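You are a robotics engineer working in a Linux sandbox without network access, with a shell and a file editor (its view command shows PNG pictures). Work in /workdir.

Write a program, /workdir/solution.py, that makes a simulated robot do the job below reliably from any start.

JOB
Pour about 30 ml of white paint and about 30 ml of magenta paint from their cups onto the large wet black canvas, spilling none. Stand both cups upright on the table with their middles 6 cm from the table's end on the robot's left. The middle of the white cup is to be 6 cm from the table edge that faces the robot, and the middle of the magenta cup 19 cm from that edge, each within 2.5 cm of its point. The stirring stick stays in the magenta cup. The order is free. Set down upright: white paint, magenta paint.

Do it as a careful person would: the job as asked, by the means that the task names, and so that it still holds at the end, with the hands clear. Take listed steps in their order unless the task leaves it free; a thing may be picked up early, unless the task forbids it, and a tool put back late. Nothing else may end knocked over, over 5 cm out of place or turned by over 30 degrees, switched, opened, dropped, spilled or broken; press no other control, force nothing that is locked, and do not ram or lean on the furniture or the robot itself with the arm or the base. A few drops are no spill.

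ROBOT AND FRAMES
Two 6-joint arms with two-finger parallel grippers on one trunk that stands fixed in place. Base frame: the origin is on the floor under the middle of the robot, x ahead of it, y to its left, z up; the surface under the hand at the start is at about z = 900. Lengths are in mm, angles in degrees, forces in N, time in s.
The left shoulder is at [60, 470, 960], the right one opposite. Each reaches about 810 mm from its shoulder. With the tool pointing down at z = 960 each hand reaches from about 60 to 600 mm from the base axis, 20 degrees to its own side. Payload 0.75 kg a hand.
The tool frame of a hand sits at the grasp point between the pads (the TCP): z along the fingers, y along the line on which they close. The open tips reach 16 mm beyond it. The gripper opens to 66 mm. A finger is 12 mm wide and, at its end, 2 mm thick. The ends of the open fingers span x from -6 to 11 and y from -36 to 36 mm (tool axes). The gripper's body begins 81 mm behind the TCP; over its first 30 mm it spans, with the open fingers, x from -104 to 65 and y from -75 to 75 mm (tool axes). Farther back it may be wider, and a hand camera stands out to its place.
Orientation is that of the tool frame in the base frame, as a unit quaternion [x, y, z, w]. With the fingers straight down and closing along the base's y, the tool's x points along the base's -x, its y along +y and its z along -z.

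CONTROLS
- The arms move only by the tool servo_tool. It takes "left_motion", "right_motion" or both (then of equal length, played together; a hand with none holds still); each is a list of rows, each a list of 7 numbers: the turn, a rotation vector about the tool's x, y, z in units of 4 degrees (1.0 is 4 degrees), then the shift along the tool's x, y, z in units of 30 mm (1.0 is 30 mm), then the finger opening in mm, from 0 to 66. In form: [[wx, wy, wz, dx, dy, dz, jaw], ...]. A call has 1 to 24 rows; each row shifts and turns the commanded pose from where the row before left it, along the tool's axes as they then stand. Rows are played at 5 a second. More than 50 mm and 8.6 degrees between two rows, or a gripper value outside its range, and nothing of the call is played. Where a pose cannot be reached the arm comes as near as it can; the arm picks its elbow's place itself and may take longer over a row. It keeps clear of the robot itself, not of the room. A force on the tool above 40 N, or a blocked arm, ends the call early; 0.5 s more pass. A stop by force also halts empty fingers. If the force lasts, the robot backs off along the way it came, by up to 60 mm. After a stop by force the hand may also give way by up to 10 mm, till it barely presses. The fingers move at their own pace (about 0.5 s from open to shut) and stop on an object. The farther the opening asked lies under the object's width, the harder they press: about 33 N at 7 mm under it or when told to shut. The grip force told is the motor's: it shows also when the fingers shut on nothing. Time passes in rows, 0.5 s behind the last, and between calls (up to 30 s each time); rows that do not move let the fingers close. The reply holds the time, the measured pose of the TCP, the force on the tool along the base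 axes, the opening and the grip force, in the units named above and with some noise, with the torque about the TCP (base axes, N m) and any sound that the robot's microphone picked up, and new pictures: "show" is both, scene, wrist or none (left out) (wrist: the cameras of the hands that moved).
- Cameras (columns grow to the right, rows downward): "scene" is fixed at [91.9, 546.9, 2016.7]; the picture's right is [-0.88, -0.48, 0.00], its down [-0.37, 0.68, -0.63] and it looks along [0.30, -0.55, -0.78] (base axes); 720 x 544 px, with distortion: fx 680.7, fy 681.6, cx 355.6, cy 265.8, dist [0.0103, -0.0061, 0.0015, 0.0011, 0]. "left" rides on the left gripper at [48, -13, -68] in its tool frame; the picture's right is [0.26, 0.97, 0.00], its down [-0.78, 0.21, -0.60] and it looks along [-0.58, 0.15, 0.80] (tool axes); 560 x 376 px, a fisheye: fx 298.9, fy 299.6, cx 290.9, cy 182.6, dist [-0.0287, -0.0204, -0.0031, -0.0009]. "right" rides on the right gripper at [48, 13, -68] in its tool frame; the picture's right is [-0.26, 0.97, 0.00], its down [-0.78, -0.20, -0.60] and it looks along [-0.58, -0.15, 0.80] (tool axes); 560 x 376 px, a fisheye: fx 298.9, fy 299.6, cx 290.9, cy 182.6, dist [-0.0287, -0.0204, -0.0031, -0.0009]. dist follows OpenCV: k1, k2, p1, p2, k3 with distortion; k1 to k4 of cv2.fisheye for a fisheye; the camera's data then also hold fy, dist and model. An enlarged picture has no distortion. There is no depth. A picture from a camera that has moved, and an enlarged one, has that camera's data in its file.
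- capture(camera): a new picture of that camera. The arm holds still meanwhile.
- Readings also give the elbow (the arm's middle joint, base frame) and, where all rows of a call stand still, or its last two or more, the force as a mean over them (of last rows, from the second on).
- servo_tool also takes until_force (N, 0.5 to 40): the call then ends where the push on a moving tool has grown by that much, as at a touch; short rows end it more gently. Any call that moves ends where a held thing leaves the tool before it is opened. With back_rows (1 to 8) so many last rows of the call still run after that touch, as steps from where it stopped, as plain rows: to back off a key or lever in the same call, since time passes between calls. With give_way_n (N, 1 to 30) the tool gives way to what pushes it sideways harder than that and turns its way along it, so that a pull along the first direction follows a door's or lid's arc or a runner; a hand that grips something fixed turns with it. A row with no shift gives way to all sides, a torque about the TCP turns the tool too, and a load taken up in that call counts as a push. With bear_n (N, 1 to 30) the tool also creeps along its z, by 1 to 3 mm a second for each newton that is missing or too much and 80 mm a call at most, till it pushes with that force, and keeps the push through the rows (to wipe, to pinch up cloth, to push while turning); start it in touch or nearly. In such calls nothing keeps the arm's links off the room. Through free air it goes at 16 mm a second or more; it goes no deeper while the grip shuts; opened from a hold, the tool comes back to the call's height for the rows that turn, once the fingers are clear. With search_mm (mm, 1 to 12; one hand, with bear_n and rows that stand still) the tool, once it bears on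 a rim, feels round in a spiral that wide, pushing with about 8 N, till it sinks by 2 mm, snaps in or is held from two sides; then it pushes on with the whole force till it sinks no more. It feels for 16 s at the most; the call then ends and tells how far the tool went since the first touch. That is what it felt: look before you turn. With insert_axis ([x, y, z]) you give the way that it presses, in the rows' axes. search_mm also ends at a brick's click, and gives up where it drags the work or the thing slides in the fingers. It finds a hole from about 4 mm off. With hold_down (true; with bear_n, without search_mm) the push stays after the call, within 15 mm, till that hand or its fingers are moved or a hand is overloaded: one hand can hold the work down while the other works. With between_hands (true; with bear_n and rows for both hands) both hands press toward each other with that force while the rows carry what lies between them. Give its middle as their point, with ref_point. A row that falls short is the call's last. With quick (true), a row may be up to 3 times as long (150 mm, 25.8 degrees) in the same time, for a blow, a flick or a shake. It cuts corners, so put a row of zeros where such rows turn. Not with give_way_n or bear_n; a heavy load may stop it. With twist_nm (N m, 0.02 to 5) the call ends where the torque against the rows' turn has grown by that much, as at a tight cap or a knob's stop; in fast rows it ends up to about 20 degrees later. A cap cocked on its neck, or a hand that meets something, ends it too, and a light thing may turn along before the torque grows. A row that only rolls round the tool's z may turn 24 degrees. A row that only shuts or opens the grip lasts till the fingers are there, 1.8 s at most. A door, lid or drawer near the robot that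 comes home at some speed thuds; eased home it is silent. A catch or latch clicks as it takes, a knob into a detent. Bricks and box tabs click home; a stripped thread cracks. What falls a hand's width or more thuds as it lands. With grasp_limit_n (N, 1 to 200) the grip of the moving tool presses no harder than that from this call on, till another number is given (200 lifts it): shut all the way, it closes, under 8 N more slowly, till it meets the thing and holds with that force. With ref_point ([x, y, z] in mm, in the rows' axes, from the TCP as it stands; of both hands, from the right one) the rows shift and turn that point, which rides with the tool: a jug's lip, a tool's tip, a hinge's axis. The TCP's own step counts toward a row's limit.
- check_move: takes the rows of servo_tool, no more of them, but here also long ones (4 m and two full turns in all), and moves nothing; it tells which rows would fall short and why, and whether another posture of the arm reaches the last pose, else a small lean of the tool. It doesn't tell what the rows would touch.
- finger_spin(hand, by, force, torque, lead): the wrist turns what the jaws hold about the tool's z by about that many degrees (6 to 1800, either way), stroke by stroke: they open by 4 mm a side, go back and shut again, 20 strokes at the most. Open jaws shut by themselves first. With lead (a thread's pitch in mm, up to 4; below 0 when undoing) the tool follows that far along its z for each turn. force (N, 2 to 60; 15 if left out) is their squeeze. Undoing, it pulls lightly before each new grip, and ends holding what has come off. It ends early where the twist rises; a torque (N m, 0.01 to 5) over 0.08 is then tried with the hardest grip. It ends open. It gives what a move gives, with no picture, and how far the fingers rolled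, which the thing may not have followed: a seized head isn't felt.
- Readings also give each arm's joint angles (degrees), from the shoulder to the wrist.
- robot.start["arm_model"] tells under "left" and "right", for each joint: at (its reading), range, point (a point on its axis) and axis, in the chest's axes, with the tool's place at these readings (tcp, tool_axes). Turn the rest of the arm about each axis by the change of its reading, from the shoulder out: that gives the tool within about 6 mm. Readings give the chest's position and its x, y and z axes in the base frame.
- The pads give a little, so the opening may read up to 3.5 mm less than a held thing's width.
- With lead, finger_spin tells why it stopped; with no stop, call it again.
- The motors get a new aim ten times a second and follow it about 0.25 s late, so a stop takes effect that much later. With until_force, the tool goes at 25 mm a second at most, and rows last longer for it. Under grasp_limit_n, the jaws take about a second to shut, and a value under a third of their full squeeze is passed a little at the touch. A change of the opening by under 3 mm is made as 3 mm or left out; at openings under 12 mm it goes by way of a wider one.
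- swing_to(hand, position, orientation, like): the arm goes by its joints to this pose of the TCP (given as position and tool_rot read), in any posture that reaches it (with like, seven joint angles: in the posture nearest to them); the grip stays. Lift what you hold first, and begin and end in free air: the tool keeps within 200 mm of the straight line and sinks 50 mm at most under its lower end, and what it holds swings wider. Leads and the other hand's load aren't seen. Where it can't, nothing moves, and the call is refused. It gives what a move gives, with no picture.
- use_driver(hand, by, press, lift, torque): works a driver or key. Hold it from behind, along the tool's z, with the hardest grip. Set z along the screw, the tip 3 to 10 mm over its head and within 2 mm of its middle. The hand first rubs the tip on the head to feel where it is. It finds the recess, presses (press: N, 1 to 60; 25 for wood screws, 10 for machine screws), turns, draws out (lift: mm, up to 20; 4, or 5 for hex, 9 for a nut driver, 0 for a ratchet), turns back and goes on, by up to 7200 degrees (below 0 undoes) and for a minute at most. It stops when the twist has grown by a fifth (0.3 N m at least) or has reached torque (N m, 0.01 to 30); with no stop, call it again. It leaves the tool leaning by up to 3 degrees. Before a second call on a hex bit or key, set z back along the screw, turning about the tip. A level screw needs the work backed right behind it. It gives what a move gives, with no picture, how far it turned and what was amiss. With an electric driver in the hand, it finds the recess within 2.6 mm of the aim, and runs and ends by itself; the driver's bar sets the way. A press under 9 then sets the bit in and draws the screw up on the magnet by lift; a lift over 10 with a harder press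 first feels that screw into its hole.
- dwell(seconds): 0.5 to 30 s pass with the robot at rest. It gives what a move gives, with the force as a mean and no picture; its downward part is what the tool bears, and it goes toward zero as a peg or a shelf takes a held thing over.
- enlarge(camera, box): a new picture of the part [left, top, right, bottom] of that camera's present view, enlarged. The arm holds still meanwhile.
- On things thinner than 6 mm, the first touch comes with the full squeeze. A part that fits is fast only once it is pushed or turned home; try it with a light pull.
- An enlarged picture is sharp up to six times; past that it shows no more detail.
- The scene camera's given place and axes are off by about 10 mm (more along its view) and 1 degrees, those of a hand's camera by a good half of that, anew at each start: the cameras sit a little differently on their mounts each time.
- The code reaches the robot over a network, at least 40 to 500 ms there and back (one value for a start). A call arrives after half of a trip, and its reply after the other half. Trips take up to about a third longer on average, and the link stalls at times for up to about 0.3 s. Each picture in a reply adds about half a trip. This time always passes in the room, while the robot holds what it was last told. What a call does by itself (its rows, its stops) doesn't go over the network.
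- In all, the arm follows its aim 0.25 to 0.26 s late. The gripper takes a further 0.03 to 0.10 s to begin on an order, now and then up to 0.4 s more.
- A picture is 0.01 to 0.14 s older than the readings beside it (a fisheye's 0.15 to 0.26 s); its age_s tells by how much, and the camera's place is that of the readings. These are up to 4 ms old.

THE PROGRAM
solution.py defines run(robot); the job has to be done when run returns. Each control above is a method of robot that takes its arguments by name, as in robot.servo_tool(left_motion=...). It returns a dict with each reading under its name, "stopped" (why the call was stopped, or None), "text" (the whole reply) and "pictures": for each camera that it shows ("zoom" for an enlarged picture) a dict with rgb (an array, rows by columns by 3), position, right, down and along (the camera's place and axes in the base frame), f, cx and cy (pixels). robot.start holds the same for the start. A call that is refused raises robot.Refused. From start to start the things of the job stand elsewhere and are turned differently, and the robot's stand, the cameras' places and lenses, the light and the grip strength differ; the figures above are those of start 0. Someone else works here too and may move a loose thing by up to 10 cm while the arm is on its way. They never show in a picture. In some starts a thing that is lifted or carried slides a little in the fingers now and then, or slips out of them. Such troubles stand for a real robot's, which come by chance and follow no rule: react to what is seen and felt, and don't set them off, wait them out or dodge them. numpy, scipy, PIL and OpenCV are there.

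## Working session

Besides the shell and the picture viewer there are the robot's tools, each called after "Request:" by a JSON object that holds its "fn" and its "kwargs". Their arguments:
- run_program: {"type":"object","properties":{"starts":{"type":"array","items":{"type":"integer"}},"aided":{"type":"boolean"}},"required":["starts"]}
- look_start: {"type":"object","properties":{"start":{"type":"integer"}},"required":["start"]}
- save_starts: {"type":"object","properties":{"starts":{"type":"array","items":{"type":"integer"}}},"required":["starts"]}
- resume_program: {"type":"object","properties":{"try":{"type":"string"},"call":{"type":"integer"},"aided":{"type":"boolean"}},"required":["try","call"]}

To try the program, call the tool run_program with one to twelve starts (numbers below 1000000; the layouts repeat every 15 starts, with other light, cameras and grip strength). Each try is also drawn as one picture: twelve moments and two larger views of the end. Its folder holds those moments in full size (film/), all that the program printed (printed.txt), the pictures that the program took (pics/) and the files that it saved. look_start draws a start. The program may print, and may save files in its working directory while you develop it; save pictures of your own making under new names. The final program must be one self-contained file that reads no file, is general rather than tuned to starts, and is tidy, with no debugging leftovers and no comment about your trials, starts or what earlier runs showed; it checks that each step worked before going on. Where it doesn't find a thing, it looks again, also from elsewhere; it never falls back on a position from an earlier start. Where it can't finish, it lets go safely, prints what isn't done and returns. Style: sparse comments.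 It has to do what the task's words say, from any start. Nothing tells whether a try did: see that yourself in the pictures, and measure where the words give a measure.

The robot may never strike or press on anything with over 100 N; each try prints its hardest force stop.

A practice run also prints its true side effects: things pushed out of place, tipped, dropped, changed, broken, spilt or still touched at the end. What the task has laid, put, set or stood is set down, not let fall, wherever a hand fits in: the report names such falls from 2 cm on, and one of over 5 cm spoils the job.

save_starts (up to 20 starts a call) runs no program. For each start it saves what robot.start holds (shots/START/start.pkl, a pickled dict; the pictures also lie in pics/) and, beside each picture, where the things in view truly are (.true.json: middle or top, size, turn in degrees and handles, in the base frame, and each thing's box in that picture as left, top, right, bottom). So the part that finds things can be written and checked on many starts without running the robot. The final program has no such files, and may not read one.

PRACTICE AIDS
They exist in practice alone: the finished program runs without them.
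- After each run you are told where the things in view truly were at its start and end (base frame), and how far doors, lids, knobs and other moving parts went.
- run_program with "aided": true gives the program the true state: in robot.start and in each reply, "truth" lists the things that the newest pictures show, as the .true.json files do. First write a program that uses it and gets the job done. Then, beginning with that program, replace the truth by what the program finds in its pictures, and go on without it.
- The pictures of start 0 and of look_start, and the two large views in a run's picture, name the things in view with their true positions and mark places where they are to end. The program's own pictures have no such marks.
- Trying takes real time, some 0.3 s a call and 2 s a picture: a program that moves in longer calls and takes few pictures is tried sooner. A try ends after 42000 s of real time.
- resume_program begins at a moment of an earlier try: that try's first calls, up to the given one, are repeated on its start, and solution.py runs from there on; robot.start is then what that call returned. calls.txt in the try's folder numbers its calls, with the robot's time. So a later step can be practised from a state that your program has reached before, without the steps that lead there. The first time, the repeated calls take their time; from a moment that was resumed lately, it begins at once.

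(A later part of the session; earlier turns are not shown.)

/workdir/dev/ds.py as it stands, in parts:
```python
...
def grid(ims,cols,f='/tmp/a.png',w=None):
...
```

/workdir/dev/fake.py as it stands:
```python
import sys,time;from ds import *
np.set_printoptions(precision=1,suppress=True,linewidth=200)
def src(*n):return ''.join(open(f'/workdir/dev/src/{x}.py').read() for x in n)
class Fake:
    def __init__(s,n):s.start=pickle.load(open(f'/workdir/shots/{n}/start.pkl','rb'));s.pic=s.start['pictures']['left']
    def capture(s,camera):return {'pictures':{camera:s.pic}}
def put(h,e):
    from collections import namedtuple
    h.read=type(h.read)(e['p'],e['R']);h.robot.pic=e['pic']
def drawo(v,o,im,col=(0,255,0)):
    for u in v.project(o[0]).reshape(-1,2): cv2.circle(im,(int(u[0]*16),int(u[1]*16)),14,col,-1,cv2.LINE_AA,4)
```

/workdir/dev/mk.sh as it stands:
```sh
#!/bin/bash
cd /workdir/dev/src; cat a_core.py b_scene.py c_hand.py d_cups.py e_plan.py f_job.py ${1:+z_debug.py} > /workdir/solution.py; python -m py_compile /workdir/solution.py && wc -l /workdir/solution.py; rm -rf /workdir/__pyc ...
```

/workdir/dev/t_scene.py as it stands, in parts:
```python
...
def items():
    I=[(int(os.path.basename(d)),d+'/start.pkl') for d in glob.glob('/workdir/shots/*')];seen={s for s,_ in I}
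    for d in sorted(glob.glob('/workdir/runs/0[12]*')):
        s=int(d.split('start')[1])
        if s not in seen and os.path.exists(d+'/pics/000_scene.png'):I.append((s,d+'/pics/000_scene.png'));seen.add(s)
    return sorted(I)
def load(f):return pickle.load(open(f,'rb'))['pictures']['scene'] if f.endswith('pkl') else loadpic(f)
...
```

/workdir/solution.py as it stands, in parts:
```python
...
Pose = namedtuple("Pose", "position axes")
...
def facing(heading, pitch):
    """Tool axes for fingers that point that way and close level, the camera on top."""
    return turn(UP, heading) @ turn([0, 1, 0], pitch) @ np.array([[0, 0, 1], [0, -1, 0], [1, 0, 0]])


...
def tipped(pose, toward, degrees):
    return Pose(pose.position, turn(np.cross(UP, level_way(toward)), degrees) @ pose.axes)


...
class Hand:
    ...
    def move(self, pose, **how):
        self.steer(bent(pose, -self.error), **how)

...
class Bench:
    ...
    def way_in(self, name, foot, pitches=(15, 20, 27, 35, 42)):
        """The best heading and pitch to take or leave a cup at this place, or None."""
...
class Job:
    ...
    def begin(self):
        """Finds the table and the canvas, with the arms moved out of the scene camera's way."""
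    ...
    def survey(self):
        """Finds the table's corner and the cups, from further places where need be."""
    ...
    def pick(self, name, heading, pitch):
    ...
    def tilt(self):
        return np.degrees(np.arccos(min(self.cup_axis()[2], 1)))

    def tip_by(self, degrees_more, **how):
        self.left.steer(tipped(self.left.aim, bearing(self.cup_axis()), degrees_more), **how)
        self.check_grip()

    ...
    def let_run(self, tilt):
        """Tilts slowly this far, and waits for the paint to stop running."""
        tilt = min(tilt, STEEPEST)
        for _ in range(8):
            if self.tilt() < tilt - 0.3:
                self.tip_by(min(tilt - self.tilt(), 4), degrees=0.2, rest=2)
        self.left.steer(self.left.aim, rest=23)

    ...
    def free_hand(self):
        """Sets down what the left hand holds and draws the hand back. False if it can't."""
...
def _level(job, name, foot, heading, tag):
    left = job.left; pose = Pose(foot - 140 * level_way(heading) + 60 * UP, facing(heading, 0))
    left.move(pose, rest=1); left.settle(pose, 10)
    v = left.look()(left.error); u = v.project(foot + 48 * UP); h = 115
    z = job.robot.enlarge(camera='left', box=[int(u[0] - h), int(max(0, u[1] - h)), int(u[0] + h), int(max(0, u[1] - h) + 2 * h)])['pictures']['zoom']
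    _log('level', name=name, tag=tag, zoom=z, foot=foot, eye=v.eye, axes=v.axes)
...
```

Request:
{"fn": "run_program", "kwargs": {"starts": [90,91,93,94,96,97,99,101,102,104]}}

```text
start 90: the program ran to its end; ended at 291 s after 155 calls; force stops 0; side effects: none; picture: runs/028_start90/film.png
truly, at the start (base frame, mm): white paint cup middle [415.0, 203.0, 948.0], turned -62.0 degrees; large wet canvas middle [635.0, -211.0, 925.0], turned -91.0 degrees; island top middle [879.0, -491.0, 881.0], turned 90.0 degrees; magenta paint cup middle [559.0, 166.0, 947.0], turned 90.0 degrees; white-dipped stirring stick middle [339.0, -539.0, 901.0], turned -75.0 degrees; silicone spatula middle [440.0, -654.0, 907.0], turned -8.0 degrees; magenta-dipped stirring stick middle [564.0, 183.0, 971.0], turned 75.0 degrees; navy-dipped stirring stick middle [670.0, -632.0, 971.0], turned -157.0 degrees
truly, at the end (base frame, mm): white paint cup middle [348.0, 180.0, 948.0], turned -61.0 degrees; large wet canvas middle [635.0, -211.0, 925.0], turned -91.0 degrees; island top middle [879.0, -491.0, 881.0], turned 90.0 degrees; magenta paint cup middle [477.0, 178.0, 947.0], turned 86.0 degrees; white-dipped stirring stick middle [339.0, -539.0, 901.0], turned -75.0 degrees; magenta-dipped stirring stick middle [461.0, 183.0, 970.0], turned 149.0 degrees; silicone spatula middle [440.0, -654.0, 907.0], turned -8.0 degrees; navy-dipped stirring stick middle [670.0, -632.0, 971.0], turned -157.0 degrees; measuring jug middle [697.0, -625.0, 962.0], turned -171.0 degrees
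truly, parts that move: torch gas knob turns from 0 (shut) to 90 (open) degrees: 0 at the start, 0 to 0 on the way, 0 at the end; torch igniter button slides from 0 (shut) to 6 (open) mm: -0 at the start, -0 to -0 on the way, -0 at the end
pick white -70.0 15.0
post 88 0.000 [ -2.7  -0.1  -0.8 -15.8  -3.   11.6]
contents white 88.4
onset 60.8 brim 57.3
ran to 68.4 of 68.3 w -0.7
contents white 53.3
poured white 35.2 area [np.float64(10151.5625)]
pick magenta -70.0 15.0
post 88 0.000 [ -3.1   0.1  -1.  -15.3  -5.3  14.2]
contents magenta 120.4
onset 53.0 brim 50.1
ran to 61.1 of 61.3 w -0.7
contents magenta 89.4
poured magenta 30.9 area [np.float64(10356.25)]

start 91: the program ran to its end; ended at 324 s after 153 calls; force stops 0; side effects: none; picture: runs/028_start91/film.png
truly, at the start (base frame, mm): white paint cup middle [449.0, 122.0, 948.0], turned 23.0 degrees; large wet canvas middle [609.0, -209.0, 925.0], turned 5.0 degrees; island top middle [879.0, -541.0, 881.0], turned 90.0 degrees; magenta paint cup middle [559.0, 116.0, 947.0], turned 90.0 degrees; white-dipped stirring stick middle [339.0, -589.0, 901.0], turned -75.0 degrees; silicone spatula middle [440.0, -704.0, 907.0], turned -8.0 degrees
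truly, at the end (base frame, mm): white paint cup middle [348.0, 126.0, 948.0], turned 23.0 degrees; large wet canvas middle [609.0, -209.0, 925.0], turned 5.0 degrees; island top middle [879.0, -541.0, 881.0], turned 90.0 degrees; magenta paint cup middle [477.0, 127.0, 947.0], turned 86.0 degrees; white-dipped stirring stick middle [339.0, -589.0, 901.0], turned -75.0 degrees; magenta-dipped stirring stick middle [494.0, 130.0, 970.0], turned 12.0 degrees; silicone spatula middle [440.0, -704.0, 907.0], turned -8.0 degrees; navy-dipped stirring stick middle [670.0, -682.0, 971.0], turned -157.0 degrees; measuring jug middle [697.0, -675.0, 962.0], turned -171.0 degrees
truly, parts that move: torch gas knob turns from 0 (shut) to 90 (open) degrees: 0 at the start, 0 to 0 on the way, 0 at the end; torch igniter button slides from 0 (shut) to 6 (open) mm: -0 at the start, -0 to -0 on the way, -0 at the end
pick white -70.0 15.0
post 88 0.000 [-2.9  1.7  0.2 -5.9  6.1  8.1]
contents white 66.5
onset 64.7 brim 62.7
ran to 72.1 of 72.1 w -0.4
contents white 41.6
poured white 25.1 area [np.float64(7018.75)]
pick magenta -70.0 15.0
post 88 0.000 [-3.4  1.8  0.2 -5.8  6.  12.3]
contents magenta 126.6
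onset 51.9 brim 48.3
ran to 60.3 of 60.5 w -0.2
contents magenta 91.2
poured magenta 35.4 area [np.float64(11876.5625)]

start 93: the program ran to its end; ended at 455 s after 246 calls; force stops 0; side effects: none; picture: runs/028_start93/film.png
truly, at the start (base frame, mm): white paint cup middle [462.0, 138.0, 948.0], turned -26.0 degrees; large wet canvas middle [564.0, -258.0, 925.0], turned 5.0 degrees; island top middle [879.0, -541.0, 881.0], turned 90.0 degrees; magenta paint cup middle [559.0, 116.0, 947.0], turned 90.0 degrees; white-dipped stirring stick middle [339.0, -589.0, 901.0], turned -75.0 degrees; silicone spatula middle [440.0, -704.0, 907.0], turned -8.0 degrees
truly, at the end (base frame, mm): white paint cup middle [347.0, 125.0, 948.0], turned -51.0 degrees; large wet canvas middle [562.0, -256.0, 926.0], turned 5.0 degrees; island top middle [879.0, -541.0, 881.0], turned 90.0 degrees; magenta paint cup middle [479.0, 128.0, 947.0], turned 102.0 degrees; white-dipped stirring stick middle [339.0, -589.0, 901.0], turned -75.0 degrees; magenta-dipped stirring stick middle [478.0, 112.0, 970.0], turned -94.0 degrees; silicone spatula middle [440.0, -704.0, 907.0], turned -8.0 degrees; navy-dipped stirring stick middle [670.0, -682.0, 971.0], turned -157.0 degrees
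truly, parts that move: torch gas knob turns from 0 (shut) to 90 (open) degrees: 0 at the start, 0 to 0 on the way, 0 at the end; torch igniter button slides from 0 (shut) to 6 (open) mm: -0 at the start, -0 to -0 on the way, -0 at the end
pick white -50.0 15.0
post 88 0.000 [  2.5  -0.9  -0.6  -5.7  -0.  -23.4]
contents white 92.4
onset None brim 56.2
ran to 65.1 of 65.0 w -1.2
contents white None
ran to 72.2 of 72.0 w -1.5
contents white None
poured white 35.9 area [np.float64(10064.0625)]
pick magenta -70.0 15.0
post 88 0.000 [  4.   -1.7  -0.5  -6.    3.5 -27.9]
contents magenta None
onset 69.5 brim None
ran to 78.3 of 78.4 w 0.6
poured magenta 32.3 area [np.float64(11751.5625)]
pick magenta -80.0 15.0

start 94: the program ran to its end; ended at 296 s after 148 calls; force stops 0; side effects: none; picture: runs/028_start94/film.png
truly, at the start (base frame, mm): white paint cup middle [428.0, 197.0, 948.0], turned -75.0 degrees; large wet canvas middle [554.0, -184.0, 925.0], turned 172.0 degrees; island top middle [879.0, -491.0, 881.0], turned 90.0 degrees; magenta paint cup middle [559.0, 166.0, 947.0], turned 90.0 degrees; white-dipped stirring stick middle [339.0, -539.0, 901.0], turned -75.0 degrees; silicone spatula middle [440.0, -654.0, 907.0], turned -8.0 degrees; magenta-dipped stirring stick middle [564.0, 183.0, 971.0], turned 75.0 degrees; navy-dipped stirring stick middle [670.0, -632.0, 971.0], turned -157.0 degrees
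truly, at the end (base frame, mm): white paint cup middle [345.0, 178.0, 948.0], turned -76.0 degrees; large wet canvas middle [554.0, -184.0, 925.0], turned 172.0 degrees; island top middle [879.0, -491.0, 881.0], turned 90.0 degrees; magenta paint cup middle [474.0, 178.0, 947.0], turned 89.0 degrees; white-dipped stirring stick middle [339.0, -539.0, 901.0], turned -75.0 degrees; silicone spatula middle [440.0, -654.0, 907.0], turned -8.0 degrees; magenta-dipped stirring stick middle [458.0, 175.0, 970.0], turned -171.0 degrees; navy-dipped stirring stick middle [670.0, -632.0, 971.0], turned -157.0 degrees; measuring jug middle [697.0, -625.0, 962.0], turned -171.0 degrees
truly, parts that move: torch gas knob turns from 0 (shut) to 90 (open) degrees: 0 at the start, 0 to 0 on the way, 0 at the end; torch igniter button slides from 0 (shut) to 6 (open) mm: -0 at the start, -0 to -0 on the way, -0 at the end
pick white -70.0 15.0
post 88 0.000 [-0.3  3.  -0.7 -6.5 10.2 37.9]
contents white 81.4
onset 58.9 brim 59.1
ran to 66.0 of 66.1 w 0.0
contents white 55.9
poured white 26.2 area [np.float64(7329.6875)]
pick magenta -75.0 15.0
post 88 0.000 [ 0.6  3.2 -0.6 -6.9  6.5 23.7]
contents magenta 106.9
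onset 54.9 brim 53.6
ran to 62.4 of 62.6 w -0.3
contents magenta 77.0
poured magenta 29.9 area [np.float64(10307.8125)]

start 96: the program ran to its end; ended at 355 s after 167 calls; force stops 0; side effects: none; picture: runs/028_start96/film.png
truly, at the start (base frame, mm): white paint cup middle [468.0, 176.0, 948.0], turned -179.0 degrees; large wet canvas middle [573.0, -225.0, 925.0], turned 174.0 degrees; island top middle [879.0, -491.0, 881.0], turned 90.0 degrees; magenta paint cup middle [559.0, 166.0, 947.0], turned 90.0 degrees; white-dipped stirring stick middle [339.0, -539.0, 901.0], turned -75.0 degrees; silicone spatula middle [440.0, -654.0, 907.0], turned -8.0 degrees; magenta-dipped stirring stick middle [564.0, 183.0, 971.0], turned 75.0 degrees; navy-dipped stirring stick middle [670.0, -632.0, 971.0], turned -157.0 degrees
truly, at the end (base frame, mm): white paint cup middle [346.0, 178.0, 948.0], turned -167.0 degrees; large wet canvas middle [573.0, -225.0, 925.0], turned 174.0 degrees; island top middle [879.0, -491.0, 881.0], turned 90.0 degrees; magenta paint cup middle [476.0, 181.0, 947.0], turned 91.0 degrees; white-dipped stirring stick middle [339.0, -539.0, 901.0], turned -75.0 degrees; magenta-dipped stirring stick middle [460.0, 178.0, 970.0], turned 177.0 degrees; silicone spatula middle [440.0, -654.0, 907.0], turned -8.0 degrees; navy-dipped stirring stick middle [670.0, -632.0, 971.0], turned -157.0 degrees; measuring jug middle [697.0, -625.0, 962.0], turned -171.0 degrees
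truly, parts that move: torch gas knob turns from 0 (shut) to 90 (open) degrees: 0 at the start, 0 to 0 on the way, 0 at the end; torch igniter button slides from 0 (shut) to 6 (open) mm: -0 at the start, -0 to -0 on the way, -0 at the end
pick white -85.0 15.0
post 88 0.000 [ -2.1  -0.7  -1.  -19.9   5.3  -7.9]
contents white 69.9
onset 66.4 brim 61.9
ran to 73.6 of 73.7 w -0.2
contents white 38.9
poured white 31.0 area [np.float64(9870.3125)]
pick magenta -75.0 15.0
post 88 0.000 [ -1.9   0.5  -0.7 -20.6   0.2  -7.6]
contents magenta 111.1
onset 55.5 brim 52.5
ran to 63.5 of 63.4 w -0.1
contents magenta 83.0
poured magenta 30.5 area [np.float64(10210.9375)]

start 97: the program ran to its end; ended at 350 s after 177 calls; force stops 0; side effects: none; picture: runs/028_start97/film.png
truly, at the start (base frame, mm): white paint cup middle [454.0, 195.0, 948.0], turned -99.0 degrees; large wet canvas middle [568.0, -150.0, 925.0], turned -179.0 degrees; island top middle [879.0, -491.0, 881.0], turned 90.0 degrees; magenta paint cup middle [559.0, 166.0, 947.0], turned 90.0 degrees; white-dipped stirring stick middle [339.0, -539.0, 901.0], turned -75.0 degrees; silicone spatula middle [440.0, -654.0, 907.0], turned -8.0 degrees; magenta-dipped stirring stick middle [564.0, 183.0, 971.0], turned 75.0 degrees; navy-dipped stirring stick middle [670.0, -632.0, 971.0], turned -157.0 degrees
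truly, at the end (base frame, mm): white paint cup middle [346.0, 178.0, 948.0], turned -93.0 degrees; large wet canvas middle [567.0, -148.0, 925.0], turned -179.0 degrees; island top middle [879.0, -491.0, 881.0], turned 90.0 degrees; magenta paint cup middle [479.0, 176.0, 947.0], turned 87.0 degrees; white-dipped stirring stick middle [339.0, -539.0, 901.0], turned -75.0 degrees; magenta-dipped stirring stick middle [484.0, 192.0, 970.0], turned 67.0 degrees; silicone spatula middle [440.0, -654.0, 907.0], turned -8.0 degrees; navy-dipped stirring stick middle [670.0, -632.0, 971.0], turned -157.0 degrees; measuring jug middle [697.0, -625.0, 962.0], turned -171.0 degrees
truly, parts that move: torch gas knob turns from 0 (shut) to 90 (open) degrees: 0 at the start, 0 to 0 on the way, 0 at the end; torch igniter button slides from 0 (shut) to 6 (open) mm: -0 at the start, -0 to -0 on the way, -0 at the end
pick white -70.0 15.0
post 88 0.000 [ -1.3   2.    1.9 -22.    3.9   1.4]
contents white 66.6
onset 67.4 brim 62.6
ran to 74.9 of 74.9 w 0.0
contents white None
poured white 28.9 area [np.float64(7790.625)]
pick magenta -70.0 15.0
post 88 0.000 [  1.    2.1   1.7 -21.5   7.1 -22.7]
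contents magenta 108.9
onset 59.3 brim 53.0
ran to 66.9 of 67.0 w -0.3
contents magenta None
poured magenta 31.7 area [np.float64(11382.8125)]

start 99: the program ran to its end; ended at 307 s after 157 calls; force stops 0; side effects: none; picture: runs/028_start99/film.png
truly, at the start (base frame, mm): white paint cup middle [466.0, 241.0, 948.0], turned 148.0 degrees; large wet canvas middle [604.0, -136.0, 909.0], turned 3.0 degrees; island top middle [929.0, -441.0, 881.0], turned 90.0 degrees; magenta paint cup middle [609.0, 216.0, 947.0], turned 90.0 degrees; white-dipped stirring stick middle [389.0, -489.0, 901.0], turned -75.0 degrees; silicone spatula middle [490.0, -604.0, 907.0], turned -8.0 degrees; magenta-dipped stirring stick middle [614.0, 233.0, 971.0], turned 75.0 degrees
truly, at the end (base frame, mm): white paint cup middle [397.0, 229.0, 948.0], turned 148.0 degrees; large wet canvas middle [604.0, -136.0, 909.0], turned 3.0 degrees; island top middle [929.0, -441.0, 881.0], turned 90.0 degrees; magenta paint cup middle [523.0, 229.0, 947.0], turned 91.0 degrees; white-dipped stirring stick middle [389.0, -489.0, 901.0], turned -75.0 degrees; silicone spatula middle [490.0, -604.0, 907.0], turned -8.0 degrees; magenta-dipped stirring stick middle [538.0, 223.0, 970.0], turned -20.0 degrees; navy-dipped stirring stick middle [720.0, -582.0, 971.0], turned -157.0 degrees; measuring jug middle [747.0, -575.0, 962.0], turned -171.0 degrees
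truly, parts that move: torch gas knob turns from 0 (shut) to 90 (open) degrees: 0 at the start, 0 to 0 on the way, 0 at the end; torch igniter button slides from 0 (shut) to 6 (open) mm: -0 at the start, -0 to -0 on the way, -0 at the end
pick white -70.0 15.0
post 88 0.026 [ 1.6  1.   0.7 -2.9 17.7 -7.2]
post 66 0.000 [ 2.1  1.3  0.7 -0.6 23.7 -3.8]
contents white 85.7
onset 60.9 brim 58.0
ran to 68.1 of 68.3 w -0.4
contents white 57.5
poured white 28.1 area [np.float64(7195.3125)]
pick magenta -75.0 15.0
post 88 0.000 [  3.    1.2   0.3   0.4  12.2 -10.6]
contents magenta 117.5
onset 53.3 brim 50.8
ran to 61.3 of 61.5 w -0.4
contents magenta None
poured magenta 29.3 area [np.float64(9854.6875)]

start 101: the program ran to its end; ended at 299 s after 154 calls; force stops 0; side effects: none; picture: runs/028_start101/film.png
truly, at the start (base frame, mm): white paint cup middle [465.0, 156.0, 948.0], turned -10.0 degrees; large wet canvas middle [708.0, -204.0, 925.0], turned -178.0 degrees; island top middle [879.0, -491.0, 881.0], turned 90.0 degrees; magenta paint cup middle [559.0, 166.0, 947.0], turned 90.0 degrees; white-dipped stirring stick middle [339.0, -539.0, 901.0], turned -75.0 degrees; silicone spatula middle [440.0, -654.0, 907.0], turned -8.0 degrees; magenta-dipped stirring stick middle [564.0, 183.0, 971.0], turned 75.0 degrees; navy-dipped stirring stick middle [670.0, -632.0, 971.0], turned -157.0 degrees
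truly, at the end (base frame, mm): white paint cup middle [347.0, 179.0, 948.0], turned 1.0 degrees; large wet canvas middle [708.0, -204.0, 925.0], turned -178.0 degrees; island top middle [879.0, -491.0, 881.0], turned 90.0 degrees; magenta paint cup middle [476.0, 170.0, 947.0], turned 93.0 degrees; white-dipped stirring stick middle [339.0, -539.0, 901.0], turned -75.0 degrees; magenta-dipped stirring stick middle [460.0, 174.0, 970.0], turned 156.0 degrees; silicone spatula middle [440.0, -654.0, 907.0], turned -8.0 degrees; navy-dipped stirring stick middle [670.0, -632.0, 971.0], turned -157.0 degrees; measuring jug middle [697.0, -625.0, 962.0], turned -171.0 degrees
truly, parts that move: torch gas knob turns from 0 (shut) to 90 (open) degrees: 0 at the start, 0 to 0 on the way, 0 at the end; torch igniter button slides from 0 (shut) to 6 (open) mm: -0 at the start, -0 to -0 on the way, -0 at the end
pick white -75.0 15.0
post 88 0.000 [  1.1  -0.2  -0.6 -43.8 -10.8   6. ]
contents white 93.9
onset 59.5 brim 55.8
ran to 67.4 of 67.2 w -1.2
contents white 61.7
poured white 30.7 area [np.float64(8101.5625)]
pick magenta -75.0 15.0
post 88 0.000 [  3.1   1.3  -1.  -43.  -10.8  -9.1]
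contents magenta 118.4
onset 52.5 brim 50.6
ran to 60.7 of 60.7 w 0.0
contents magenta None
poured magenta 28.5 area [np.float64(9089.0625)]

start 102: the program ran to its end; ended at 325 s after 183 calls; force stops 0; side effects: none; picture: runs/028_start102/film.png
truly, at the start (base frame, mm): white paint cup middle [495.0, 200.0, 948.0], turned 65.0 degrees; large wet canvas middle [627.0, -146.0, 925.0], turned 178.0 degrees; island top middle [929.0, -491.0, 881.0], turned 90.0 degrees; magenta paint cup middle [609.0, 166.0, 947.0], turned 90.0 degrees; white-dipped stirring stick middle [389.0, -539.0, 901.0], turned -75.0 degrees; silicone spatula middle [490.0, -654.0, 907.0], turned -8.0 degrees
truly, at the end (base frame, mm): white paint cup middle [397.0, 174.0, 948.0], turned 66.0 degrees; large wet canvas middle [627.0, -146.0, 925.0], turned 178.0 degrees; island top middle [929.0, -491.0, 881.0], turned 90.0 degrees; magenta paint cup middle [526.0, 175.0, 947.0], turned 89.0 degrees; white-dipped stirring stick middle [389.0, -539.0, 901.0], turned -75.0 degrees; magenta-dipped stirring stick middle [511.0, 173.0, 970.0], turned -176.0 degrees; silicone spatula middle [490.0, -654.0, 907.0], turned -8.0 degrees; navy-dipped stirring stick middle [720.0, -632.0, 971.0], turned -157.0 degrees; measuring jug middle [747.0, -625.0, 962.0], turned -171.0 degrees
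truly, parts that move: torch gas knob turns from 0 (shut) to 90 (open) degrees: 0 at the start, 0 to 0 on the way, 0 at the end; torch igniter button slides from 0 (shut) to 6 (open) mm: -0 at the start, -0 to -0 on the way, -0 at the end
pick white -70.0 15.0
post 88 0.062 [-5.  -3.7  0.6 -3.2 14.7  8.6]
post 66 0.027 [-6.6 -3.   0.8 -5.3 10.1 12.6]
post 102 0.207 [-4.6 -4.3 -0.2 -5.  17.4 15.5]
post 77 0.033 [-6.1 -3.7  0.4 -7.1 13.2 15.1]
post 66 0.031 [-6.6 -3.1  0.4 -8.  10.8 15.2]
contents white 69.8
onset 66.7 brim 61.9
ran to 74.1 of 74.0 w 0.0
contents white 42.0
poured white 30.4 area [np.float64(9289.0625)]
pick magenta -70.0 15.0
post 88 0.000 [-5.1 -1.9 -0.4 -5.8 12.8  3.7]
contents magenta 111.9
onset 55.8 brim 52.3
ran to 63.7 of 63.6 w 0.0
contents magenta 76.8
poured magenta 34.7 area [np.float64(11640.625)]

start 104: the program ran to its end; ended at 304 s after 164 calls; force stops 0; side effects: none; picture: runs/028_start104/film.png
truly, at the start (base frame, mm): white paint cup middle [460.0, 139.0, 948.0], turned 115.0 degrees; large wet canvas middle [606.0, -264.0, 925.0], turned 174.0 degrees; island top middle [879.0, -541.0, 881.0], turned 90.0 degrees; magenta paint cup middle [559.0, 116.0, 947.0], turned 90.0 degrees; white-dipped stirring stick middle [339.0, -589.0, 901.0], turned -75.0 degrees; silicone spatula middle [440.0, -704.0, 907.0], turned -8.0 degrees
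truly, at the end (base frame, mm): white paint cup middle [344.0, 128.0, 948.0], turned 99.0 degrees; large wet canvas middle [606.0, -264.0, 925.0], turned 174.0 degrees; island top middle [879.0, -541.0, 881.0], turned 90.0 degrees; magenta paint cup middle [475.0, 128.0, 947.0], turned 96.0 degrees; magenta-dipped stirring stick middle [460.0, 134.0, 970.0], turned 159.0 degrees; white-dipped stirring stick middle [339.0, -589.0, 901.0], turned -75.0 degrees; silicone spatula middle [440.0, -704.0, 907.0], turned -8.0 degrees; navy-dipped stirring stick middle [670.0, -682.0, 971.0], turned -157.0 degrees; measuring jug middle [697.0, -675.0, 962.0], turned -171.0 degrees
truly, parts that move: torch gas knob turns from 0 (shut) to 90 (open) degrees: 0 at the start, 0 to 0 on the way, 0 at the end; torch igniter button slides from 0 (shut) to 6 (open) mm: -0 at the start, -0 to -0 on the way, -0 at the end
pick white -55.0 15.0
post 88 0.000 [ -1.5   1.1   0.2 -40.7  15.3  -1.2]
contents white 78.8
onset 63.5 brim 59.8
ran to 71.0 of 70.7 w -0.1
contents white 44.6
poured white 31.0 area [np.float64(7421.875)]
pick magenta -75.0 15.0
post 88 0.000 [ -1.4   1.2   0.2 -40.7  17.   -1.4]
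contents magenta 108.6
onset 56.9 brim 53.1
ran to 64.6 of 64.6 w -0.4
contents magenta 75.7
poured magenta 30.0 area [np.float64(9878.125)]
```

```bash
cd /workdir/dev; python land2.py 028 2>&1 | cut -c1-220; cp /tmp/a.png /tmp/land.png; python hl.py 028 2>&1 | cut -c1-160
```

```text
028_start101  w d[-2. -0.] out -1 left -2 r53 gap 58 (plan 113) tilt[ 0.1 -0.2] | m d[11.  3.] out 4 left 11 r55 gap 56 (plan 111) tilt[ 0.1 -0.2] |
028_start102  w d[1. 6.] out -4 left 4 r53 gap 85 (plan 137) tilt[ 0.6 -0.4] | m d[ 4. 19.] out -11 left 16 r50 gap 77 (plan 142) tilt[ 0.7 -0.5] |
028_start104  w d[ 13. -14.] out 18 left 4 r52 gap 77 (plan 116) tilt[-0.9  0.8] | m d[ 18. -24.] out 30 left 4 r58 gap 79 (plan 114) tilt[-1.   0.8] |
028_start90  w d[-6. -3.] out -1 left -6 r63 gap 58 (plan 118) tilt[1.1 0.8] | m d[11.  4.] out 5 left 10 r58 gap 67 (plan 129) tilt[1.1 0.8] |
028_start91  w d[18. -1.] out 9 left 15 r48 gap 83 (plan 113) tilt[-1.8  1.4] | m d[23. -2.] out 15 left 17 r59 gap 70 (plan 125) tilt[-1.8  1.4] |
028_start93  w d[-1. 19.] out -17 left 9 r58 gap 49 (plan 126) tilt[ 1.1 -0.3] | m d[-45.  46.] out -62 left -19 r69 gap 11 (plan 141) tilt[ 3.  -2.7] |
028_start94  w d[2. 9.] out -6 left 7 r43 gap 98 (plan 140) tilt[-0.6  0.1] | m d[ 5. 20.] out -13 left 17 r45 gap 88 (plan 149) tilt[-0.6 -0.3] |
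028_start96  w d[-10.  -4.] out -3 left -10 r52 gap 71 (plan 116) tilt[ 0.2 -0.4] | m d[ -5. -10.] out 7 left -9 r60 gap 85 (plan 149) tilt[ 0.2 -0.3] |
028_start97  w d[-9.  1.] out -5 left -7 r53 gap 76 (plan 139) tilt[ 0.5 -2.1] | m d[-36.  35.] out -50 left -7 r51 gap 76 (plan 168) tilt[ 0.5 -2.1] |
028_start99  w d[-30.  -7.] out -10 left -29 r50 gap 65 (plan 142) tilt[3.8 0. ] | m d[-29.  -9.] out -12 left -28 r57 gap 98 (plan 149) tilt[3.8 0. ] |
028_start101 w table 51.25 38.25 28.1 held 52.25 37.25
028_start101 m table 55.0 45.75 25.2 held 54.75 None None
028_start102 w table 41.75 29.75 24.0 held 41.25 27.25
028_start102 m table 51.5 39.0 32.7 held 52.0 38.5
028_start104 w table 44.0 31.0 26.4 held 45.5 28.5
028_start104 m table 50.0 38.5 29.8 held 51.0 37.75
028_start90 w table 50.75 33.75 36.0 held 49.75 33.0
028_start90 m table None 43.5 None held 55.0 43.75
028_start91 w table 41.0 25.75 29.8 held 39.75 27.0
028_start91 m table 57.0 43.25 37.5 held 57.5 44.5
028_start93 w table 52.25 38.25 30.4 held 52.0 None None None None
028_start93 m table 45.75 30.25 38.0 held None None
028_start94 w table 45.0 35.0 20.8 held 46.75 35.0
028_start94 m table 50.0 38.0 31.0 held 50.25 39.0
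028_start96 w table 40.25 27.75 24.6 held 41.5 25.25
028_start96 m table 52.5 41.0 30.4 held 52.0 41.0
028_start97 w table 41.25 23.0 35.3 held 39.75 None None
028_start97 m table 53.75 40.75 34.6 held 51.0 None None
028_start99 w table 48.75 35.75 27.5 held 48.75 35.25
028_start99 m table None 43.25 None held 54.25 54.25 None None
```

View /tmp/land.png

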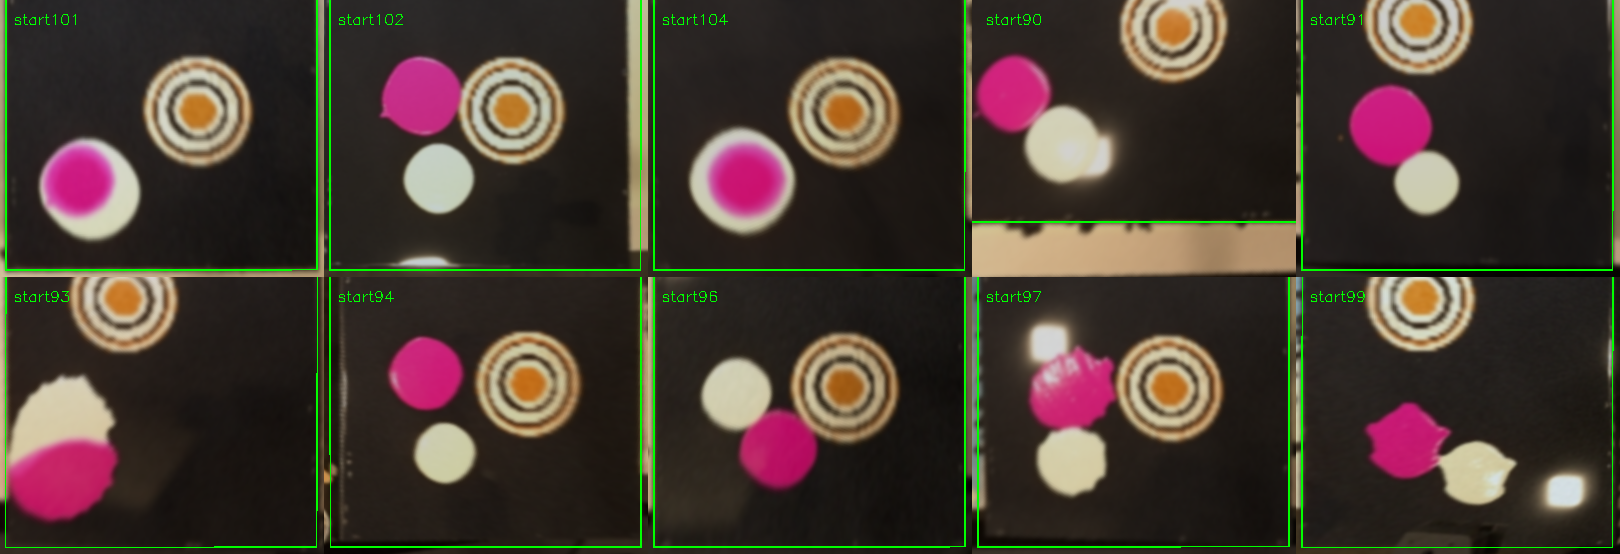

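```bash
cd /workdir/dev; python - <<'E'
from rp import *
from land2 import loadpic
run='028_start93'
L=pickle.load(open(f'/workdir/runs/{run}/log.pkl','rb'))
print([os.path.basename(f) for f in sorted(glob.glob(f'/workdir/runs/{run}/film/*'))])
for e in L:
    if e['kind']=='spot':print(e['name'],e['spot'],e['canvas'][0],e['corner'],'toward',e['toward'],e['pose'][0])
    if e['kind']=='puddle':print(f"{e['name'][0]} t{e['t']:.0f} {e['tilt']:.1f} {e['area']:.0f}",end=' | ')
    if e['kind']=='find':print('\nfind',e['name'],e['half'],round(float(e['shows']),2),e['error'])
    if e['kind']=='fit' and e['error0'] is not None and len(e['cups'])==3:print('\nsurvey',{n[0]:(f-e['corner'])[:2].round() for n,f in e['cups'].items()})
ims=[cv2.imread(f)[...,::-1] for f in sorted(glob.glob(f'/workdir/runs/{run}/film/*'))[3:]]
print(ims[0].shape)
grid([cv2.resize(np.ascontiguousarray(i),None,fx=.75,fy=.75) for i in ims],3)
E
```

```text
['00_0s.png', '01_27s.png', '02_45s.png', '03_74s.png', '04_96s.png', '05_125s.png', '06_170s.png', '07_218s.png', '08_255s.png', '09_318s.png', '10_395s.png', '11_455s.png']

survey {'m': array([272., -73.]), 'o': array([440., -71.]), 'w': array([176., -51.])}
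white [ 436.5 -149.4  944.9] [ 549.1 -252.8  946.9] [278.4 197.7 900. ] toward -142.75 [ 491.8 -112.  1050. ]

find white 140 0.66 [  1.7  -1.1  -0.7  -5.5   0.1 -15.5]

find white 140 0.7 [  2.5  -0.9  -0.6  -5.7  -0.  -23.4]

find white 85 0.66 [  2.8  -1.   -0.6  -5.7  -1.1 -25.9]
w t77 43.0 0 | w t80 46.1 0 | w t83 48.8 0 | w t86 52.2 0 | w t88 53.2 0 | w t91 54.3 0 | w t94 54.9 0 | w t96 56.2 0 | w t99 56.8 0 | w t101 58.0 0 | w t104 59.2 0 | w t106 59.7 0 | w t109 61.0 0 | w t112 62.1 0 | w t114 63.2 0 | w t117 63.5 0 | w t119 65.0 14 | 
find white 85 0.58 [  4.7  -0.6  -0.6  -5.8  -5.4 -35.5]

find white 120 0.65 [  5.1  -0.8  -0.6  -5.8  -3.7 -39.4]
w t137 0.4 297 | 
find white 85 0.63 [  5.6  -0.8  -0.6  -5.8  -3.7 -43. ]

find white 120 0.67 [  5.1  -0.8  -0.6  -5.8  -3.  -39.9]
w t182 0.3 10064 | 
survey {'m': array([273., -73.]), 'o': array([438., -69.]), 'w': array([ 61., -64.])}
magenta [ 377.8 -165.8  944.5] [ 549.1 -252.8  946.9] [278.4 197.7 900. ] toward -147.25 [ 427.2 -149.7 1050. ]

find magenta 140 0.54 [  4.   -1.7  -0.5  -6.    3.5 -27.9]

find magenta 85 0.49 [  4.5  -2.2  -0.5  -6.1  -3.8 -28.2]

find magenta 120 0.54 [  5.4  -3.9  -0.2  -6.6  -1.9 -36. ]
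m t274 42.4 0 | m t277 44.2 0 | m t280 45.5 0 | m t282 46.2 0 | m t285 47.4 0 | m t287 48.1 0 | m t290 49.4 0 | m t292 50.2 0 | m t295 51.0 0 | m t297 52.3 0 | m t300 53.2 0 | m t302 53.9 0 | m t305 55.4 0 | m t308 56.0 0 | m t310 57.1 0 | m t313 58.2 0 | m t315 59.2 0 | m t318 60.3 0 | m t320 61.0 0 | m t323 61.9 0 | m t325 63.1 0 | m t328 64.1 0 | m t330 65.3 0 | m t333 65.8 0 | m t336 66.9 0 | m t338 68.1 0 | m t341 69.1 0 | m t343 70.1 572 | m t375 0.4 11752 | 
survey {'o': array([440., -69.]), 'm': array([195., -81.]), 'w': array([ 60., -64.])}

survey {'o': array([439., -69.]), 'm': array([192., -61.]), 'w': array([ 60., -64.])}
(400, 640, 3)
```

View /tmp/a.png

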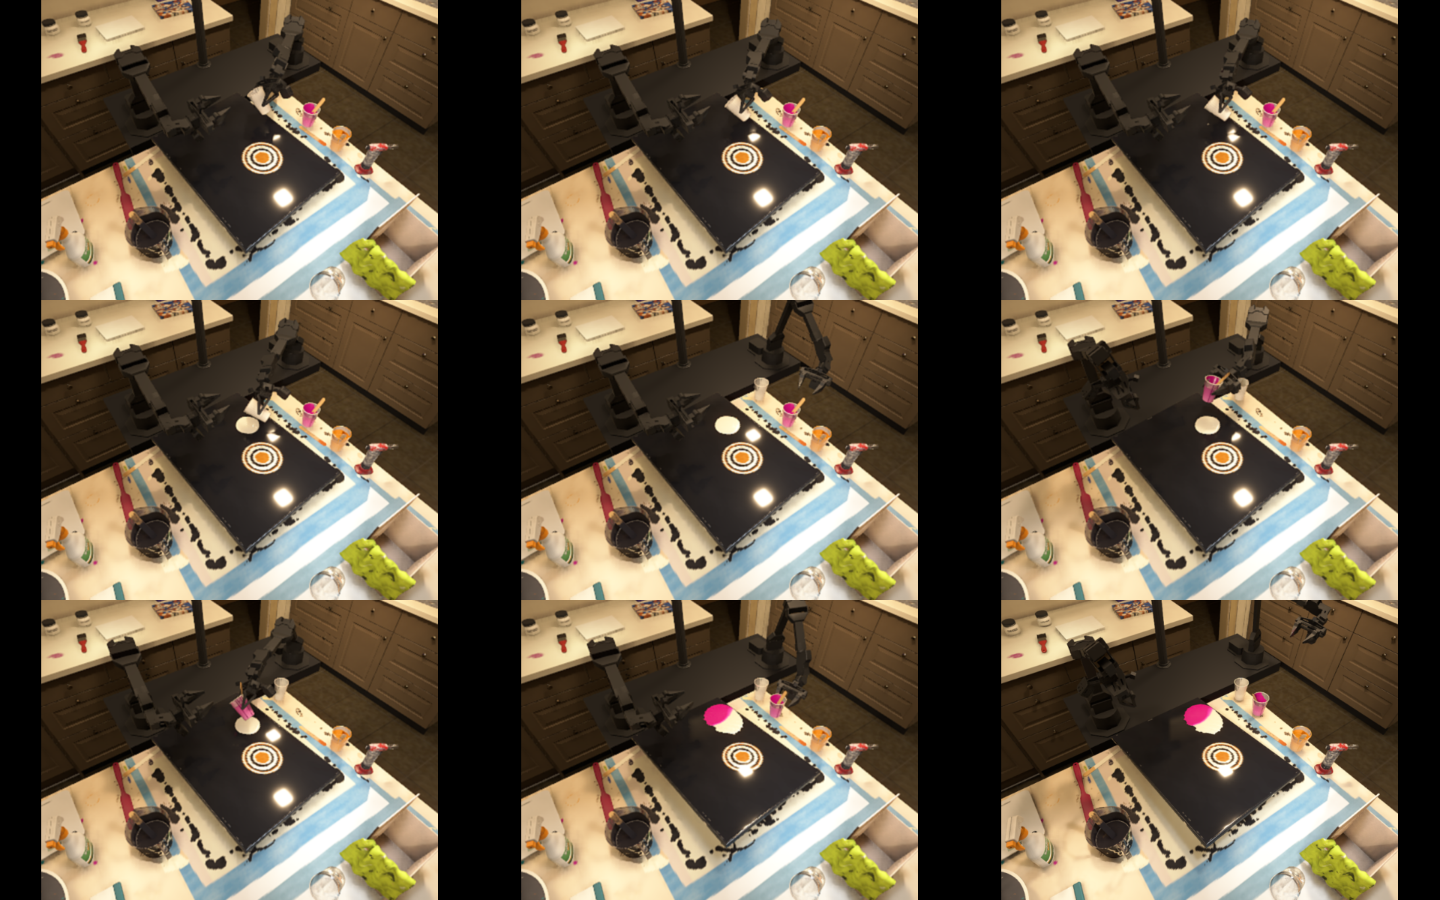

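```bash
cd /workdir/dev; python hl.py 022 2>&1 | cut -c1-140; cat /workdir/runs/022_start75/printed.txt; grep -ril "spil" /workdir/runs/*/*.txt | head; cat lev.py | head -30; python - <<'E'
from rp import *
ims=[cv2.imread(f)[...,::-1] for f in sorted(glob.glob('/workdir/runs/022_start75/film/*'))[3:]]
grid([np.ascontiguousarray(i[60:300,150:520]) for i in ims],3)
E
```

```text
022_start75 w table 42.5 26.5 31.6 held 40.5 25.75
022_start75 m table 49.75 40.0 25.4 held 50.25 28.25
022_start77 w table 52.0 None None held 51.5 None None
022_start77 m table 52.25 40.5 31.0 held 51.25 38.25
022_start78 w table 50.75 39.25 24.9 held 53.75 39.25
022_start78 m table 47.0 33.75 33.2 held 47.0 32.0
022_start80 w table 40.5 22.0 35.5 held 39.75 26.5
022_start80 m table 55.5 44.0 31.2 held 55.75 None None
022_start82 w table 39.75 28.75 21.7 held 40.0 None 26.25
022_start82 m table 53.25 42.5 28.7 held 52.75 41.0
022_start83 w table 41.5 29.5 23.9 held 41.5 27.75
022_start83 m table None 47.5 None held None None
022_start85 w table 48.5 35.5 27.5 held 52.0 36.0
022_start85 m table 45.0 34.5 26.1 held 44.0 33.25
022_start87 w table 45.5 29.5 32.5 held 45.0 28.5
022_start87 m table 44.0 32.75 27.7 held 43.75 30.75
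022_start88 w table 50.5 35.75 31.5 held 49.75 35.5
022_start88 m table 51.25 39.25 31.4 held 52.75 None None
022_start89 w table 42.25 28.75 26.9 held 41.0 25.5
022_start89 m table 53.75 43.25 28.2 held 53.25 42.5
pick white -70.0 15.0
post 88 0.001 [  0.8  -0.3  -0.5  -3.6 -30.8  -9.7]
contents white 67.8
onset 64.0 brim 62.4
ran to 72.0 of 71.4 w -0.1
contents white 39.5
poured white 32.3 area [np.float64(9923.4375)]
pick magenta -70.0 15.0
post 88 0.000 [  0.5  -0.9  -0.7  -3.1 -27.6  -8.2]
contents magenta 105.4
onset 57.0 brim 53.9
ran to 64.4 of 64.7 w -0.6
contents magenta 53.0
poured magenta 28.6 area [np.float64(4125.0)]
import os
from fake import *
exec(src('a_core','b_scene','c_hand','d_cups','e_plan','f_job'))
def vol(shape,l):
    z=np.linspace(1.5,l,100);return np.mean(np.pi*(wall_radius(shape,z)-.5)**2)*np.ptp(z)/1000
def fitzoom(e):
    sh=SHAPES[e['name']];v=View(e['zoom']);foot=e['foot'];C=foot+48*UP
    v0=v;v=v.moved(shift=e['eye']-v.eye)
    if 'left_axes' in e:pass
    d=C-v.eye;d/=np.linalg.norm(d);s=np.cross(UP,d);s/=np.linalg.norm(s);u=np.cross(d,s)
    g=lattice(spread(36,2),spread(16,8),spread(36,2))@np.array([s,d,u]);o=cup_outline(v.eye,foot,sh)
    sc=v.blurred(2.5).match(placed(o,np.eye(3),-g));ps=[]
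    def model(p):
        w=v.moved(turn(p[:3]),C,p[3:]);return [(w,cup_outline(w.eye,foot,sh),0)]
    for i in np.argsort(-sc)[:4]:ps.append(align(model,[0,0,0,*g[i]],np.array([3,3,3,20,20,20]),[14,10,6,4,3]))
    q=lambda p:model(p)[0][0].match(model(p)[0][1]);p=max(ps,key=q)
    return model(p)[0][0],q(p)
def unwrap(v,foot,sh):
    a=bearing(v.eye-foot)+np.linspace(-65,65,150);z=np.arange(80,0,-.2)
    P=np.array([arc(foot+zz*UP,wall_radius(sh,zz)-.3,a)[0] for zz in z]);return v.sample(v.rgb,v.project(P)),z
def levels(run,ims):
    L=pickle.load(open(f'/workdir/runs/{run}/log.pkl','rb'));out={}
    for e in L:
        if e['kind']!='level':continue
        v,q=fitzoom(e);im,z=unwrap(v,e['foot'],SHAPES[e['name']])
        g=cv2.GaussianBlur(np.log(im+8),(0,0),2);dz=np.median(np.gradient(g[...,1],axis=0),axis=1)*100
        sel=(z>16)&(z<62);lv=z[sel][np.argmax(np.abs(dz[sel]))];out[e['name'],e['tag']]=lv
        im=np.clip(128+(g-cv2.GaussianBlur(g,(0,0),25))*600,0,255).astype(np.uint8).copy()
        for zz in range(10,80,10):cv2.putText(im,str(zz),(0,int((80-zz)*5)+4),0,.35,(0,0,0))
        cv2.putText(im,f"{run[4:]} {e['name'][0]}{e['tag']} {lv:.1f}",(0,12),0,.4,(0,0,255))
```

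View /tmp/a.png

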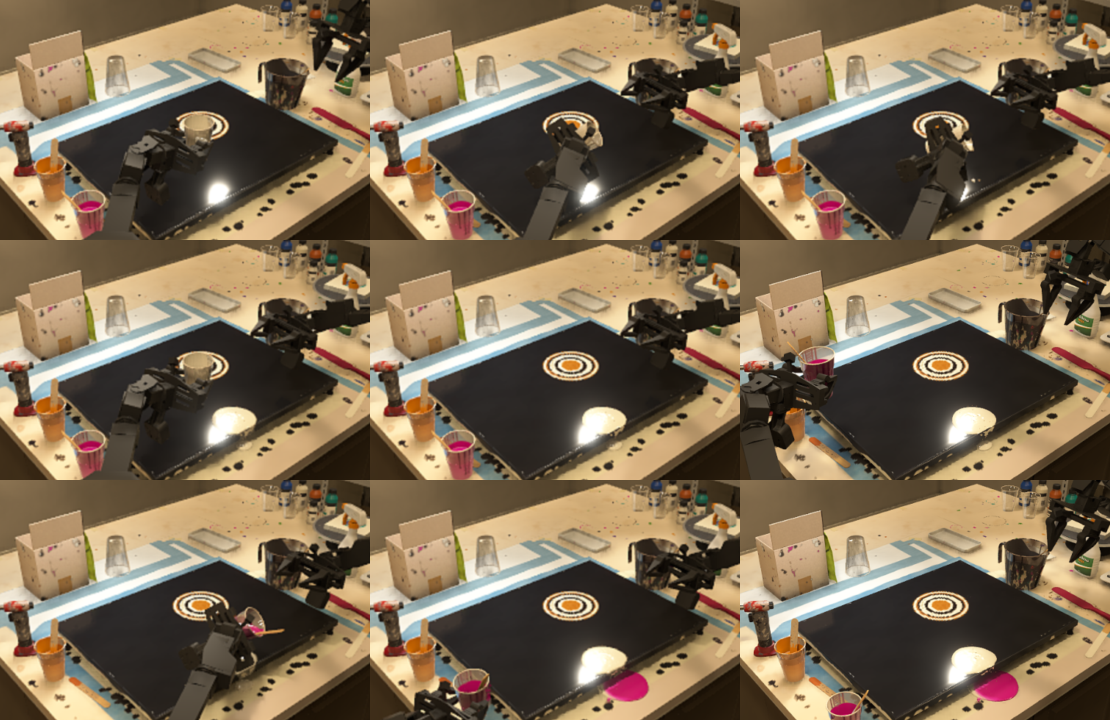

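```bash
cd /workdir/dev; ./mk.sh d; cat >> /workdir/solution.py <<'E'

def _cal(robot):
    job = Job(robot); job.begin(); job.survey(); b, left = job.bench, job.left
    k = int(abs(robot.start['pictures']['scene']['position'][0]) * 10)
    name = ('white', 'magenta')[k % 2]
    if name == 'magenta':
        job.pick('white', *b.way_in('white', b.cups['white'])); job.free_hand(); job.survey()
    _level(job, name, b.cups[name], -68, 0)
    job.pick(name, *b.way_in(name, b.cups[name]))
    pose = Pose(b.corner + [170, 190, 220], facing(-55, 15))
    left.move(pose, mm=20, degrees=3, rest=2)
    left.move(tipped(pose, -125, 42), mm=15, degrees=3, rest=2)
    job.tip_by(50 - job.tilt(), degrees=1)
    for _ in range(2): job.let_run({'white': 72, 'magenta': 63}[name] - 6 * (1 - _))
    job.tip_by(30 - job.tilt(), degrees=4, rest=8)
    left.move(pose, mm=15, degrees=3, rest=10)
    job.poured[name] = 30
    job.free_hand()
    _level(job, name, b.cups[name], -68, 1)
    print('calibrated', name)
_run = _cal
E
python -m py_compile /workdir/solution.py; rm -rf /workdir/__pycache__
```

```text
1287 /workdir/solution.py
```

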